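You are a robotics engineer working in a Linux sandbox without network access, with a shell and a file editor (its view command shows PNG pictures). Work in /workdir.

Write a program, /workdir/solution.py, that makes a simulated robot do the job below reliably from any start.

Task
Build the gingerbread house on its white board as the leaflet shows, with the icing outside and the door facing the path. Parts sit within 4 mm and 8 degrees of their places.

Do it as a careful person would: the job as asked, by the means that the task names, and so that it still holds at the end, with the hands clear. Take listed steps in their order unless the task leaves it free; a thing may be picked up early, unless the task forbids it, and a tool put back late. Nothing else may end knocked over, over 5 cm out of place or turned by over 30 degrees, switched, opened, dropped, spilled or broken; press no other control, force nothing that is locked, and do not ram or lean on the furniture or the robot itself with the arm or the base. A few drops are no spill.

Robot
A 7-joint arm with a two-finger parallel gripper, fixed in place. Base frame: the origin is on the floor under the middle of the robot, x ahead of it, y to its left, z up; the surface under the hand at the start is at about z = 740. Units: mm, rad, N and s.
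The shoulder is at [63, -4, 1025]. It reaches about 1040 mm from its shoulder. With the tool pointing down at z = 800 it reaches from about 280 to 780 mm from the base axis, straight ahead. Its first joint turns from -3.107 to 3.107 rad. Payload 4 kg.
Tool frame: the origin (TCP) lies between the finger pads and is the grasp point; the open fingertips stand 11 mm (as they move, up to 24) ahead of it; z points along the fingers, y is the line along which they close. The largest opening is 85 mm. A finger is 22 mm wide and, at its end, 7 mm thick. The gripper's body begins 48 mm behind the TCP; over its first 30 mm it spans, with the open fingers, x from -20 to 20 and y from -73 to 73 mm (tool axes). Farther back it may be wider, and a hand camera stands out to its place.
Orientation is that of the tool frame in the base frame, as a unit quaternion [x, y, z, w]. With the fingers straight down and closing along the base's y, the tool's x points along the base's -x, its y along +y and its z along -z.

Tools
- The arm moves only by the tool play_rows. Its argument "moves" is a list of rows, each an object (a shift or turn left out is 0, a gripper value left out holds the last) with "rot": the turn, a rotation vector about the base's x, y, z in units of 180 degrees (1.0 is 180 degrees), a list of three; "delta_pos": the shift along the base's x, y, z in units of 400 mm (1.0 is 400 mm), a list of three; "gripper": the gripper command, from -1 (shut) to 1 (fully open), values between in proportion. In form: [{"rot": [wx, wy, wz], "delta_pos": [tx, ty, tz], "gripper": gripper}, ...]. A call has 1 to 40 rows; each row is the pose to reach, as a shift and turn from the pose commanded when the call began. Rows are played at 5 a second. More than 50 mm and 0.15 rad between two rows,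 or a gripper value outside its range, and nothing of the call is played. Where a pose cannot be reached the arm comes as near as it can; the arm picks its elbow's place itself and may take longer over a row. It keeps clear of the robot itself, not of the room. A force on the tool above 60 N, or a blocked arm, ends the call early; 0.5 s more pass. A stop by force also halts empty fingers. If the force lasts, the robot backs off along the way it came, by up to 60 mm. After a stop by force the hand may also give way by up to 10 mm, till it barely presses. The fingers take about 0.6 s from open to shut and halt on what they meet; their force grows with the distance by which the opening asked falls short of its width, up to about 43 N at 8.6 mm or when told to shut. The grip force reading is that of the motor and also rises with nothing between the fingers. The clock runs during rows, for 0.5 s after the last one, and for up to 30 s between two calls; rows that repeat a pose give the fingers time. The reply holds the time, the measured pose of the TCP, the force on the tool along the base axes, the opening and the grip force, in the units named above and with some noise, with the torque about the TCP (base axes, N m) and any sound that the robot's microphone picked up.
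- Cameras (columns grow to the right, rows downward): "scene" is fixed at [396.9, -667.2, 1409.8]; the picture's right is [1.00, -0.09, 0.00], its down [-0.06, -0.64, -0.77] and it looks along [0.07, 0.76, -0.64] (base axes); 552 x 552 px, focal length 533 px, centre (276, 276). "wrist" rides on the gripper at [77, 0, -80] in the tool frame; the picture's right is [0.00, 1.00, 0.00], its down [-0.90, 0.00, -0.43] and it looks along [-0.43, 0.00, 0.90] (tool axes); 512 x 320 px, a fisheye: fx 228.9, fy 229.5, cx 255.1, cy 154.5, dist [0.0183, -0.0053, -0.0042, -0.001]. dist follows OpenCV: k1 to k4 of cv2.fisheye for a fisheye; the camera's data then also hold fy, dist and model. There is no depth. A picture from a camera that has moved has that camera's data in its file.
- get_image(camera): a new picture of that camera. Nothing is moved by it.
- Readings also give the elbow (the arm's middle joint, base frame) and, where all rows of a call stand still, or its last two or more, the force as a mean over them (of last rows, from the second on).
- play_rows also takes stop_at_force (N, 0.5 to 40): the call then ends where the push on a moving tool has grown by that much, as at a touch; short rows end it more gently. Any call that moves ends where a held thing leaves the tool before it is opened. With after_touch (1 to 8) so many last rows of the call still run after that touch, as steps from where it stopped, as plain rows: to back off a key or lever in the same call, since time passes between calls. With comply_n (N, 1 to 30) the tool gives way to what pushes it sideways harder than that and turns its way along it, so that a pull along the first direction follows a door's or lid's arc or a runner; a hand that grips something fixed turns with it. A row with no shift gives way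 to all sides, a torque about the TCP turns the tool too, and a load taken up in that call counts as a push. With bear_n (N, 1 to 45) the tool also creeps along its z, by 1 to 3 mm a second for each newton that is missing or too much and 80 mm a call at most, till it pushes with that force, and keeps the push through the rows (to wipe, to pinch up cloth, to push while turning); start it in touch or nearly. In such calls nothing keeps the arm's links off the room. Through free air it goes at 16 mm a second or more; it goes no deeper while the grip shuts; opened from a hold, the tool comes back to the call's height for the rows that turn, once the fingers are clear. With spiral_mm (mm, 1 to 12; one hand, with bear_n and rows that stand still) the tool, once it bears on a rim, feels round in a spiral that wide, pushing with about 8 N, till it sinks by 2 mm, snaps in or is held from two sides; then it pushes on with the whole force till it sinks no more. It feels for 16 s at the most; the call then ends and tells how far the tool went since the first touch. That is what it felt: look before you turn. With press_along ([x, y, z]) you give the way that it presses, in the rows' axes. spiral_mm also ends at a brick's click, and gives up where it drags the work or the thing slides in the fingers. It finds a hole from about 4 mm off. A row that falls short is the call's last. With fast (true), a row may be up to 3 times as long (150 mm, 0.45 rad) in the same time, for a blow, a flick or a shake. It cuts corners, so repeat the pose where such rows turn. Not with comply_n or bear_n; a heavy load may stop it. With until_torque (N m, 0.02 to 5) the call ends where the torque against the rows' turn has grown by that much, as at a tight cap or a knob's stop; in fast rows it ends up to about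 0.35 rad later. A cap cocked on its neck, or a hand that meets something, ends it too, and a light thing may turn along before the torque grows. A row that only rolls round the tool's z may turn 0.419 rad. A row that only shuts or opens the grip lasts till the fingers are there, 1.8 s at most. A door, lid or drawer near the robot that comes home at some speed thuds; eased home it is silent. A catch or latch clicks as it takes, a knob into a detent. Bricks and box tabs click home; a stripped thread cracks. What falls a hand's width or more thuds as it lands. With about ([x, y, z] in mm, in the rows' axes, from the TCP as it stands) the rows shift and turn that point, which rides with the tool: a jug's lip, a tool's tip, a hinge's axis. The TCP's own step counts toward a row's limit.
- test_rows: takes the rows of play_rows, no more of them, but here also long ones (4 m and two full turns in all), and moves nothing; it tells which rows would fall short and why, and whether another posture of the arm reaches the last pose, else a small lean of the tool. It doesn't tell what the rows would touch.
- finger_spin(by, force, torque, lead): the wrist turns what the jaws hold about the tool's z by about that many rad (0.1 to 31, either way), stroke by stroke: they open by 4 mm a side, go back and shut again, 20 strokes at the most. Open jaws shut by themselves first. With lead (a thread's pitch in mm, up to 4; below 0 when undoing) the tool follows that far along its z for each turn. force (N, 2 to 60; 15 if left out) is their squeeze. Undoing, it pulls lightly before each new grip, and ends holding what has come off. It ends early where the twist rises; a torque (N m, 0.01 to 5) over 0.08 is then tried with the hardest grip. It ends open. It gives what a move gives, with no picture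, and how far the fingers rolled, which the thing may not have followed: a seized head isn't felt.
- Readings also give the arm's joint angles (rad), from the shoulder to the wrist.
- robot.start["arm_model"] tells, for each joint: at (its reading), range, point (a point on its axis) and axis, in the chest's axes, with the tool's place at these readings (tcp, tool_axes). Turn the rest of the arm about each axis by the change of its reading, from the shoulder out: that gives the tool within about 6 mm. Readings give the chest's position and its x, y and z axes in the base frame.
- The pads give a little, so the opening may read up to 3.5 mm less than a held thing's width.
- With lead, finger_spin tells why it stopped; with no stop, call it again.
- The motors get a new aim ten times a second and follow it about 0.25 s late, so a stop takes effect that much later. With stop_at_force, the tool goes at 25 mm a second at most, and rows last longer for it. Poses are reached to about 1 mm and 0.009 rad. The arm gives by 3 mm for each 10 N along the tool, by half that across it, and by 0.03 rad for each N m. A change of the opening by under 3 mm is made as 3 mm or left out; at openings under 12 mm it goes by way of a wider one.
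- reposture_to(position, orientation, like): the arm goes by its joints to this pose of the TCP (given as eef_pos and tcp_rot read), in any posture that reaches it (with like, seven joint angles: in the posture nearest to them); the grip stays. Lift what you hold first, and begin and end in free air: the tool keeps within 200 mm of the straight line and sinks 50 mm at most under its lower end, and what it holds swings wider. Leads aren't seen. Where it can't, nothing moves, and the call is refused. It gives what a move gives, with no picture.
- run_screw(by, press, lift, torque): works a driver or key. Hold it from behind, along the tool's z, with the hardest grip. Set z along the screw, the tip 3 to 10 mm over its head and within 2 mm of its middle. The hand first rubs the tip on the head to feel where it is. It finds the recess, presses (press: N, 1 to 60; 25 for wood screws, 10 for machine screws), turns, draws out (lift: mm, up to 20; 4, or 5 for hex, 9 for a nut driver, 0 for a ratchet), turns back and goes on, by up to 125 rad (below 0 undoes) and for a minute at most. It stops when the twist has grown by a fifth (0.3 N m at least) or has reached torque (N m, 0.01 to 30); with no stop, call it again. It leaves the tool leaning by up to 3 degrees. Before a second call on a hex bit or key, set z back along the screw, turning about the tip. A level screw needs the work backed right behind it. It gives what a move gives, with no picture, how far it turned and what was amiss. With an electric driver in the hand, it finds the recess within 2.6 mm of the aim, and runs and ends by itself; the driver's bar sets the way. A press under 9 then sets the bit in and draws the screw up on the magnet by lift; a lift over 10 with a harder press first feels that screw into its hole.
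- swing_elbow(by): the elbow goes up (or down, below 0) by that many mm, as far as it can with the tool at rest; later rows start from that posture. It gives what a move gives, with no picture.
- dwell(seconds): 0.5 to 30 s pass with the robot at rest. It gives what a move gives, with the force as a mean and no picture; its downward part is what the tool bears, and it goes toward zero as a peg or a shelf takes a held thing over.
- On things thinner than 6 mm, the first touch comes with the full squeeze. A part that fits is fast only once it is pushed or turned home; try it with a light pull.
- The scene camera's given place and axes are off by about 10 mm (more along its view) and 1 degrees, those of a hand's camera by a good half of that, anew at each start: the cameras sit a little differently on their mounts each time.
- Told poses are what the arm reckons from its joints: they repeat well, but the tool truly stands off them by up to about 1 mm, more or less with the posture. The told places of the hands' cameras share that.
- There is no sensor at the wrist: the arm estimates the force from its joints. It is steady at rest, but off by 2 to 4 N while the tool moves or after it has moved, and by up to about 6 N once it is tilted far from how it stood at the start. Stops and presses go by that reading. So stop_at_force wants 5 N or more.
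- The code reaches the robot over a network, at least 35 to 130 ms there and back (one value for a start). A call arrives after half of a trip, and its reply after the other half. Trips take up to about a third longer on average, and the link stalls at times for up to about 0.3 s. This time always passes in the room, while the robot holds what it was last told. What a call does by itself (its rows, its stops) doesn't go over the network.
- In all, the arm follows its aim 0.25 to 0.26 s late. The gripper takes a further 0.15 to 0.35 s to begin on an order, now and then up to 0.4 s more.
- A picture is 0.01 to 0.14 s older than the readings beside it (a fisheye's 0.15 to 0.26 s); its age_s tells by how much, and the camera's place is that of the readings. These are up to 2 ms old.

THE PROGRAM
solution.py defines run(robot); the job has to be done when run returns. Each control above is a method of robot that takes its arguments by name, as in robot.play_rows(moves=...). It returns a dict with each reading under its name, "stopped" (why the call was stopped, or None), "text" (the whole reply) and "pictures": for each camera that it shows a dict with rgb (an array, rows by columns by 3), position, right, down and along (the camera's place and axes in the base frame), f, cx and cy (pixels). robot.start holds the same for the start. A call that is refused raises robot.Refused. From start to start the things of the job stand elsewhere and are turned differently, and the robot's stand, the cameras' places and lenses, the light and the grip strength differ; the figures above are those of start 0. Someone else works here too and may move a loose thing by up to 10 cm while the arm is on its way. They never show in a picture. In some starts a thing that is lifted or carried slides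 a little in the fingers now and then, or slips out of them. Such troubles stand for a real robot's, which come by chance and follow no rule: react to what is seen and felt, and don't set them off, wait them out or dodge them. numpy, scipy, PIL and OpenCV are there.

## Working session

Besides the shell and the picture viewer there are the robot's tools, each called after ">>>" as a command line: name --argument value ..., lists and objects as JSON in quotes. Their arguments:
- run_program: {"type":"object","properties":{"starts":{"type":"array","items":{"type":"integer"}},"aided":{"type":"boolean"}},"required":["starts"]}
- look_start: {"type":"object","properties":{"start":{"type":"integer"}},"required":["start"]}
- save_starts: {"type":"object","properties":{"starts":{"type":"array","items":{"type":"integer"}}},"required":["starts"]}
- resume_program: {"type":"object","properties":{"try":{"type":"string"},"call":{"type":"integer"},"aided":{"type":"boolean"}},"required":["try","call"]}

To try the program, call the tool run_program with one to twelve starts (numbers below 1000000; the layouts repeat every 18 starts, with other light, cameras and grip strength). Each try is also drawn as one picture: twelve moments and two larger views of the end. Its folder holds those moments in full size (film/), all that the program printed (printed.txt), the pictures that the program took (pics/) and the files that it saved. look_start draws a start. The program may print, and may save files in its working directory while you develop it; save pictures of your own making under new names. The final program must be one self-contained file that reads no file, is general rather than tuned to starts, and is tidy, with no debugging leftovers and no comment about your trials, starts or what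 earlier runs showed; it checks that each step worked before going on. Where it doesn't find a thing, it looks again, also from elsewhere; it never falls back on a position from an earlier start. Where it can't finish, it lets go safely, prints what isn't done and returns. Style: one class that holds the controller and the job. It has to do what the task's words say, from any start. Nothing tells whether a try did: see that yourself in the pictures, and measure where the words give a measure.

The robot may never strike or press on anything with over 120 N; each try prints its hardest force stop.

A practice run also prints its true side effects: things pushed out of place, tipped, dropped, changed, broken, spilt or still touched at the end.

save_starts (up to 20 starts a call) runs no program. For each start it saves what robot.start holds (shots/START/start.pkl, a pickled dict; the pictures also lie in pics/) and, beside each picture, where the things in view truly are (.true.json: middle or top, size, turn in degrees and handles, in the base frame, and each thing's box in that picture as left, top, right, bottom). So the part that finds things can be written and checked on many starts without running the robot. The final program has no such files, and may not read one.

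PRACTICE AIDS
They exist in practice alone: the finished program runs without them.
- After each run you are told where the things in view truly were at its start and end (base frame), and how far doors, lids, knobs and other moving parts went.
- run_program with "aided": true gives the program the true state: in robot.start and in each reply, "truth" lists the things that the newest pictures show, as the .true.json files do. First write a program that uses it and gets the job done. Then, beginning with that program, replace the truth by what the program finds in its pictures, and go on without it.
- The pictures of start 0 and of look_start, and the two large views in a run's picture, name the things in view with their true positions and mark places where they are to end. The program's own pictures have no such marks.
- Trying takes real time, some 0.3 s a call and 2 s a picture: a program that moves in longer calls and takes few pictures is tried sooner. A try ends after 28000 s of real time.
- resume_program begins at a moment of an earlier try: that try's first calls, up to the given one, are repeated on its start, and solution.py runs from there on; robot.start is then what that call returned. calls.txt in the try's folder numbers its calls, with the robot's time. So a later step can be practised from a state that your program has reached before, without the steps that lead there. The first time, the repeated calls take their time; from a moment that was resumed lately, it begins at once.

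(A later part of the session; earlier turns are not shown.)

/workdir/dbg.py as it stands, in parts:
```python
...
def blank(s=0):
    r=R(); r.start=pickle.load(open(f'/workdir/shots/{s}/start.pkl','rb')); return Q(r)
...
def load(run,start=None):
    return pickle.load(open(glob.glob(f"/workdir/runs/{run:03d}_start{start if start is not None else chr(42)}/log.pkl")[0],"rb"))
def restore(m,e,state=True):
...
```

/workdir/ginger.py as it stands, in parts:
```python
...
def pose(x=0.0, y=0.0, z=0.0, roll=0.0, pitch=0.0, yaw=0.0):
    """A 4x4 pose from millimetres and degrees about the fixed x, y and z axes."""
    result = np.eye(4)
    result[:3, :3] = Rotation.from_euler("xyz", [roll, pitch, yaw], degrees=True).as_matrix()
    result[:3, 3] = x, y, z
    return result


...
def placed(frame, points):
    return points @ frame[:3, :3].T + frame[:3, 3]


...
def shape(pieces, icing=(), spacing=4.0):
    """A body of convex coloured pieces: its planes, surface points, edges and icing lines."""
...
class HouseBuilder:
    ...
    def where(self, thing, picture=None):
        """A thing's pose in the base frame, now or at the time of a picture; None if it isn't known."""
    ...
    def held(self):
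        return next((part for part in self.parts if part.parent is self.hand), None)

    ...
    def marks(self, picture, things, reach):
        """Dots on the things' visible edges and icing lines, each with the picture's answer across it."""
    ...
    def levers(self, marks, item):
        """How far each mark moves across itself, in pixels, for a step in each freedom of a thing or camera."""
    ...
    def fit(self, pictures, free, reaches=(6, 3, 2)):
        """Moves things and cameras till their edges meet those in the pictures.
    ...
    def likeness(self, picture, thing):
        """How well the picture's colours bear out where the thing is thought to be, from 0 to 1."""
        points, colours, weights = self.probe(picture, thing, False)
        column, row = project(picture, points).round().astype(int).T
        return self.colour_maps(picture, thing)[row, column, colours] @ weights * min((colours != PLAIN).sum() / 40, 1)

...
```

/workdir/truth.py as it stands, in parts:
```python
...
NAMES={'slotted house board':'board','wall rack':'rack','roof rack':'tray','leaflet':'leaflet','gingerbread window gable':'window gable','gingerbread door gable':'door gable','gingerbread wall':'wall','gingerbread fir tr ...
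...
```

View /workdir/v/a.png

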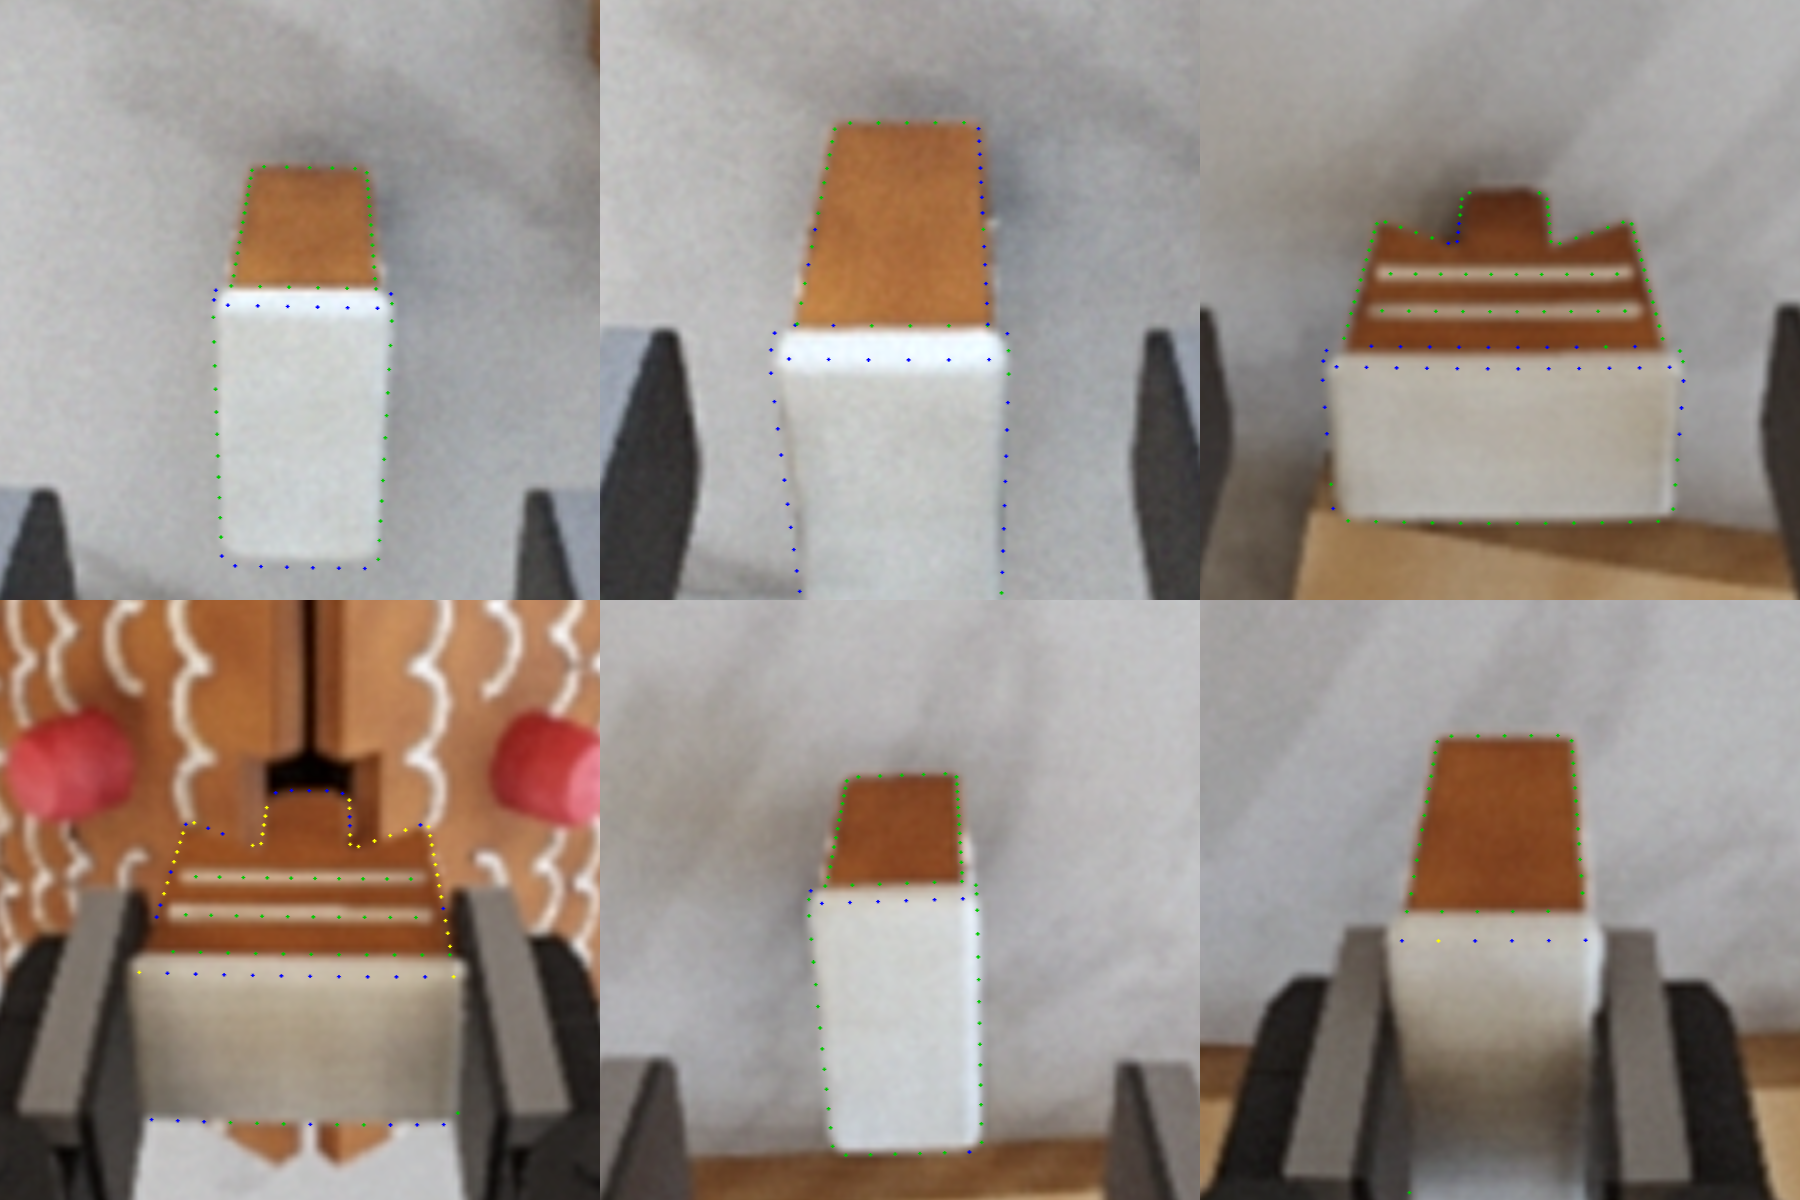

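```bash
cd /workdir && cp ginger.py old/ginger_v2.py && cat > t20.py <<'E'
from dbg import *
import time
from collections import defaultdict
m=blank(0)
def score(p,part):
    k=m.marks(p,[part],2)
    if k is None: return 0,0,0
    met=(k.merit*np.exp(-0.5*(k.spot/0.8)**2)).max(1)
    lv=m.levers(k,part)[:,2]
    w=k.trust*np.minimum(lv**2,0.5)
    return (met@k.trust)/k.trust.sum(), (met@w)/(w.sum()+0.3), m.likeness(p,part)
S=np.arange(-6,13,1.5)
res=defaultdict(list)
for s in (2,3,4,7,9,10,11,13):
    L=load(17,s); anchor={}
    for i,e in enumerate(L):
        if e['camera']!='wrist': continue
        p=restore(m,e); part=m.held()
        if part is None or e['tag'] not in('take','put'): continue
        if part.number not in anchor: anchor[part.number]=part.local
        t=[t for t in e['truth'] if NAMES.get(t['name'])==part.name]
        part.local=anchor[part.number]
        if not t: continue
        c=placed(m.where(part),part.shape.centre); t=min(t,key=lambda t:np.linalg.norm(c-t['centre']))
        dz=c[2]-t['centre'][2]
        r=[]
        for sl in S:
            part.local=anchor[part.number]@pose(z=-sl)
            sp=list(part.slack); sp[0]=0.5; sp[2]=0.4; sp[4]=min(sp[4],0.5) if part.name!='roof' else 3
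            m.fit([p],[(part,sp)],(3,))
            r.append(score(p,part))
        r=np.array(r); res[part.name].append((s,i,dz,r))
pickle.dump(dict(res),open('t20.pkl','wb'))
for n,v in res.items():
    print(n,len(v))
    for j,nm in enumerate(('share','wshare','like')):
        print('   ',nm,np.mean([r[:,j] for s,i,dz,r in v if abs(dz)<2.5],0), 'err',np.array([S[r[:,j].argmax()]-dz for s,i,dz,r in v if abs(dz)<12]).round().astype(int).tolist()[:44])
E
time python t20.py
```

```text
window gable 30
    share [0.59 0.63 0.66 0.72 0.76 0.72 0.63 0.61 0.62 0.57 0.51 0.49 0.48] err [1, 1, 1, 0, 0, 1, 1, 0, 2, 2, 1, 2, 0, -1, 1, 2, 0, 5, 0, 0, 1, 1, 0, 7, 2, 0, 1, 1, 1]
    wshare [0.26 0.24 0.22 0.46 0.6  0.49 0.18 0.25 0.25 0.18 0.16 0.15 0.17] err [1, -2, 2, 2, 0, 1, 1, 0, 0, 2, 1, 2, 1, 1, 1, 2, 0, 5, 0, 0, 2, 1, 0, 1, 1, 0, 1, 1, 1]
    like [0.82 0.82 0.83 0.84 0.84 0.84 0.84 0.85 0.85 0.85 0.84 0.84 0.84] err [9, 10, 11, 11, 3, 10, 10, 6, 9, 14, 13, 14, 9, 7, 8, 9, 0, 0, -6, -4, 13, 13, 12, 7, 4, 12, 13, 13, 7]
wall 75
    share [0.55 0.59 0.63 0.69 0.72 0.67 0.62 0.6  0.57 0.53 0.49 0.47 0.45] err [-1, 1, 1, 1, 0, 0, 0, 1, 1, 1, 0, 1, 1, 0, 1, 1, 6, 0, 1, 1, 3, 4, 2, 0, -1, 1, 6, 2, 1, 1, 2, 0, 2, 2, 1, 2, 2, 2, 2, 3, 1, 0, 1, 0]
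    wshare [0.19 0.24 0.31 0.53 0.6  0.43 0.22 0.21 0.19 0.17 0.16 0.15 0.14] err [-1, 1, 1, 1, 0, 0, 0, 1, 1, 1, 0, 1, 1, 0, 1, 1, 6, 2, 1, 1, 0, -1, 2, 0, -1, 1, 2, 2, 1, 1, 2, 2, 2, 2, 2, 2, 2, 2, 2, 3, 0, 0, 0, 1]
    like [0.7  0.72 0.73 0.74 0.75 0.75 0.76 0.76 0.76 0.76 0.77 0.77 0.77] err [13, 11, 13, 13, 12, 11, 12, 13, 13, 13, 12, 13, 13, 12, 13, 12, 13, 12, -1, 13, 12, 13, -2, 0, 5, 4, 2, 14, 12, 12, 8, 11, 9, 6, 5, 11, 8, 5, 13, 9, 10, 4, 13, 9]
door gable 33
    share [0.47 0.5  0.54 0.57 0.59 0.54 0.51 0.49 0.47 0.45 0.44 0.41 0.39] err [2, 2, -2, 2, -4, -3, 4, 3, -3, -2, 0, -3, 0, 0, 0, -1, -2, 1, -1, 0, 0, -2, 0, 1, -2, 1, 2, -2, 3, -1, 0, 0, 0]
    wshare [0.2  0.21 0.23 0.31 0.36 0.26 0.18 0.13 0.12 0.1  0.09 0.1  0.1 ] err [2, 2, 2, 2, 0, 0, -4, 3, -3, -2, -2, -1, 0, -1, 0, -1, -2, -1, 1, -2, 0, -2, 0, -1, -2, 2, 2, 5, 3, -1, -1, -2, -6]
    like [0.81 0.81 0.81 0.81 0.81 0.8  0.81 0.81 0.8  0.8  0.8  0.8  0.79] err [3, -1, 5, 7, 3, 1, 11, 11, 12, 10, 9, -6, -6, 9, 9, 11, 4, -2, 5, 1, -4, 7, 5, 4, 10, 1, -1, 1, -1, -1, 5, -6, -6]
roof 38
    share [0.3  0.39 0.47 0.5  0.52 0.5  0.42 0.3  0.22 0.17 0.14 0.13 0.12] err [2, 2, 1, 1, 1, -1, -2, -2, 1, -1, 1, 1, 0, -1, 0, -4, -3, -3, -5, -5, -5, 0, 1, 2, 2, -1, 2, 2, 2, 3, -1, -1, 0, 0, 0, 0, -2, -1]
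    wshare [0.25 0.36 0.45 0.49 0.51 0.49 0.4  0.27 0.19 0.14 0.12 0.11 0.11] err [2, 2, 1, 2, 0, -2, -2, -2, -1, -1, 0, -1, 0, -1, 0, 14, -3, 12, -5, -5, -5, 0, 2, 2, 2, 0, 2, 2, 4, 3, -1, -1, 0, 0, 0, -2, -2, -1]
    like [0.69 0.74 0.76 0.77 0.78 0.77 0.76 0.71 0.66 0.63 0.61 0.58 0.56] err [3, 0, 1, -2, 0, -1, 1, -2, -2, -4, -3, -4, 0, -1, 0, -3, -2, -2, -2, -1, -2, 5, 4, -1, 0, -1, 3, 1, 4, 4, 1, -1, -2, -1, 1, -2, 0, 0]
chimney 8
    share [0.38 0.49 0.58 0.65 0.68 0.64 0.54 0.49 0.43 0.39 0.38 0.38 0.38] err [2, 2, 4, 4, -2, 0, 0, -1]
    wshare [0.2  0.37 0.48 0.57 0.62 0.56 0.42 0.33 0.24 0.26 0.25 0.25 0.25] err [4, 4, 4, 4, 1, 0, 0, -1]
    like [0.68 0.76 0.78 0.79 0.79 0.79 0.78 0.77 0.77 0.7  0.7  0.69 0.67] err [4, 5, 4, 4, 1, 0, 0, 0]
tree 30
    share [0.51 0.52 0.57 0.68 0.75 0.71 0.68 0.63 0.6  0.49 0.48 0.45 0.47] err [1, -1, 1, 2, 0, 0, 0, 0, 0, 6, 11, 0, 0, 0, 1, 3, 0, 0, -6, 0, -1, -2, -3, -4, -2, -3, -1, -6, -3, -3]
    wshare [0.09 0.11 0.21 0.47 0.62 0.58 0.43 0.32 0.26 0.07 0.07 0.06 0.1 ] err [-1, -1, 1, 2, 1, 0, 0, 0, 0, 6, 1, 0, 0, 0, 13, 3, 0, 0, 0, -9, -2, -2, -3, -4, -2, -3, -3, -1, -3, -1]
    like [0.65 0.66 0.67 0.67 0.68 0.68 0.68 0.68 0.68 0.69 0.69 0.69 0.7 ] err [10, 11, -3, 6, 12, 12, 12, 12, 13, -1, 13, 13, 1, 10, 12, 12, 6, 6, -1, 0, 1, 3, 1, 1, 4, 0, 0, 3, 2, 2]
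stick 16
    share [0.31 0.33 0.42 0.54 0.56 0.55 0.51 0.37 0.36 0.36 0.33 0.3  0.29] err [-1, -1, -1, 1, 0, 0, 0, -1, 0, 2, 1, 0, -1, -1, 1, 0]
    wshare [0.05 0.1  0.36 0.72 0.75 0.72 0.61 0.22 0.17 0.19 0.15 0.1  0.1 ] err [-1, 0, 0, 0, 0, 0, 0, -1, 0, 1, -1, 0, 0, 0, 1, 0]
    like [0.75 0.81 0.88 0.9  0.91 0.91 0.91 0.85 0.82 0.81 0.79 0.73 0.72] err [2, 2, 2, 0, 1, 3, 3, -1, 2, 2, 2, 0, 2, 0, 4, 2]
real	1m6.831s
user	1m59.584s
sys	0m0.199s
```

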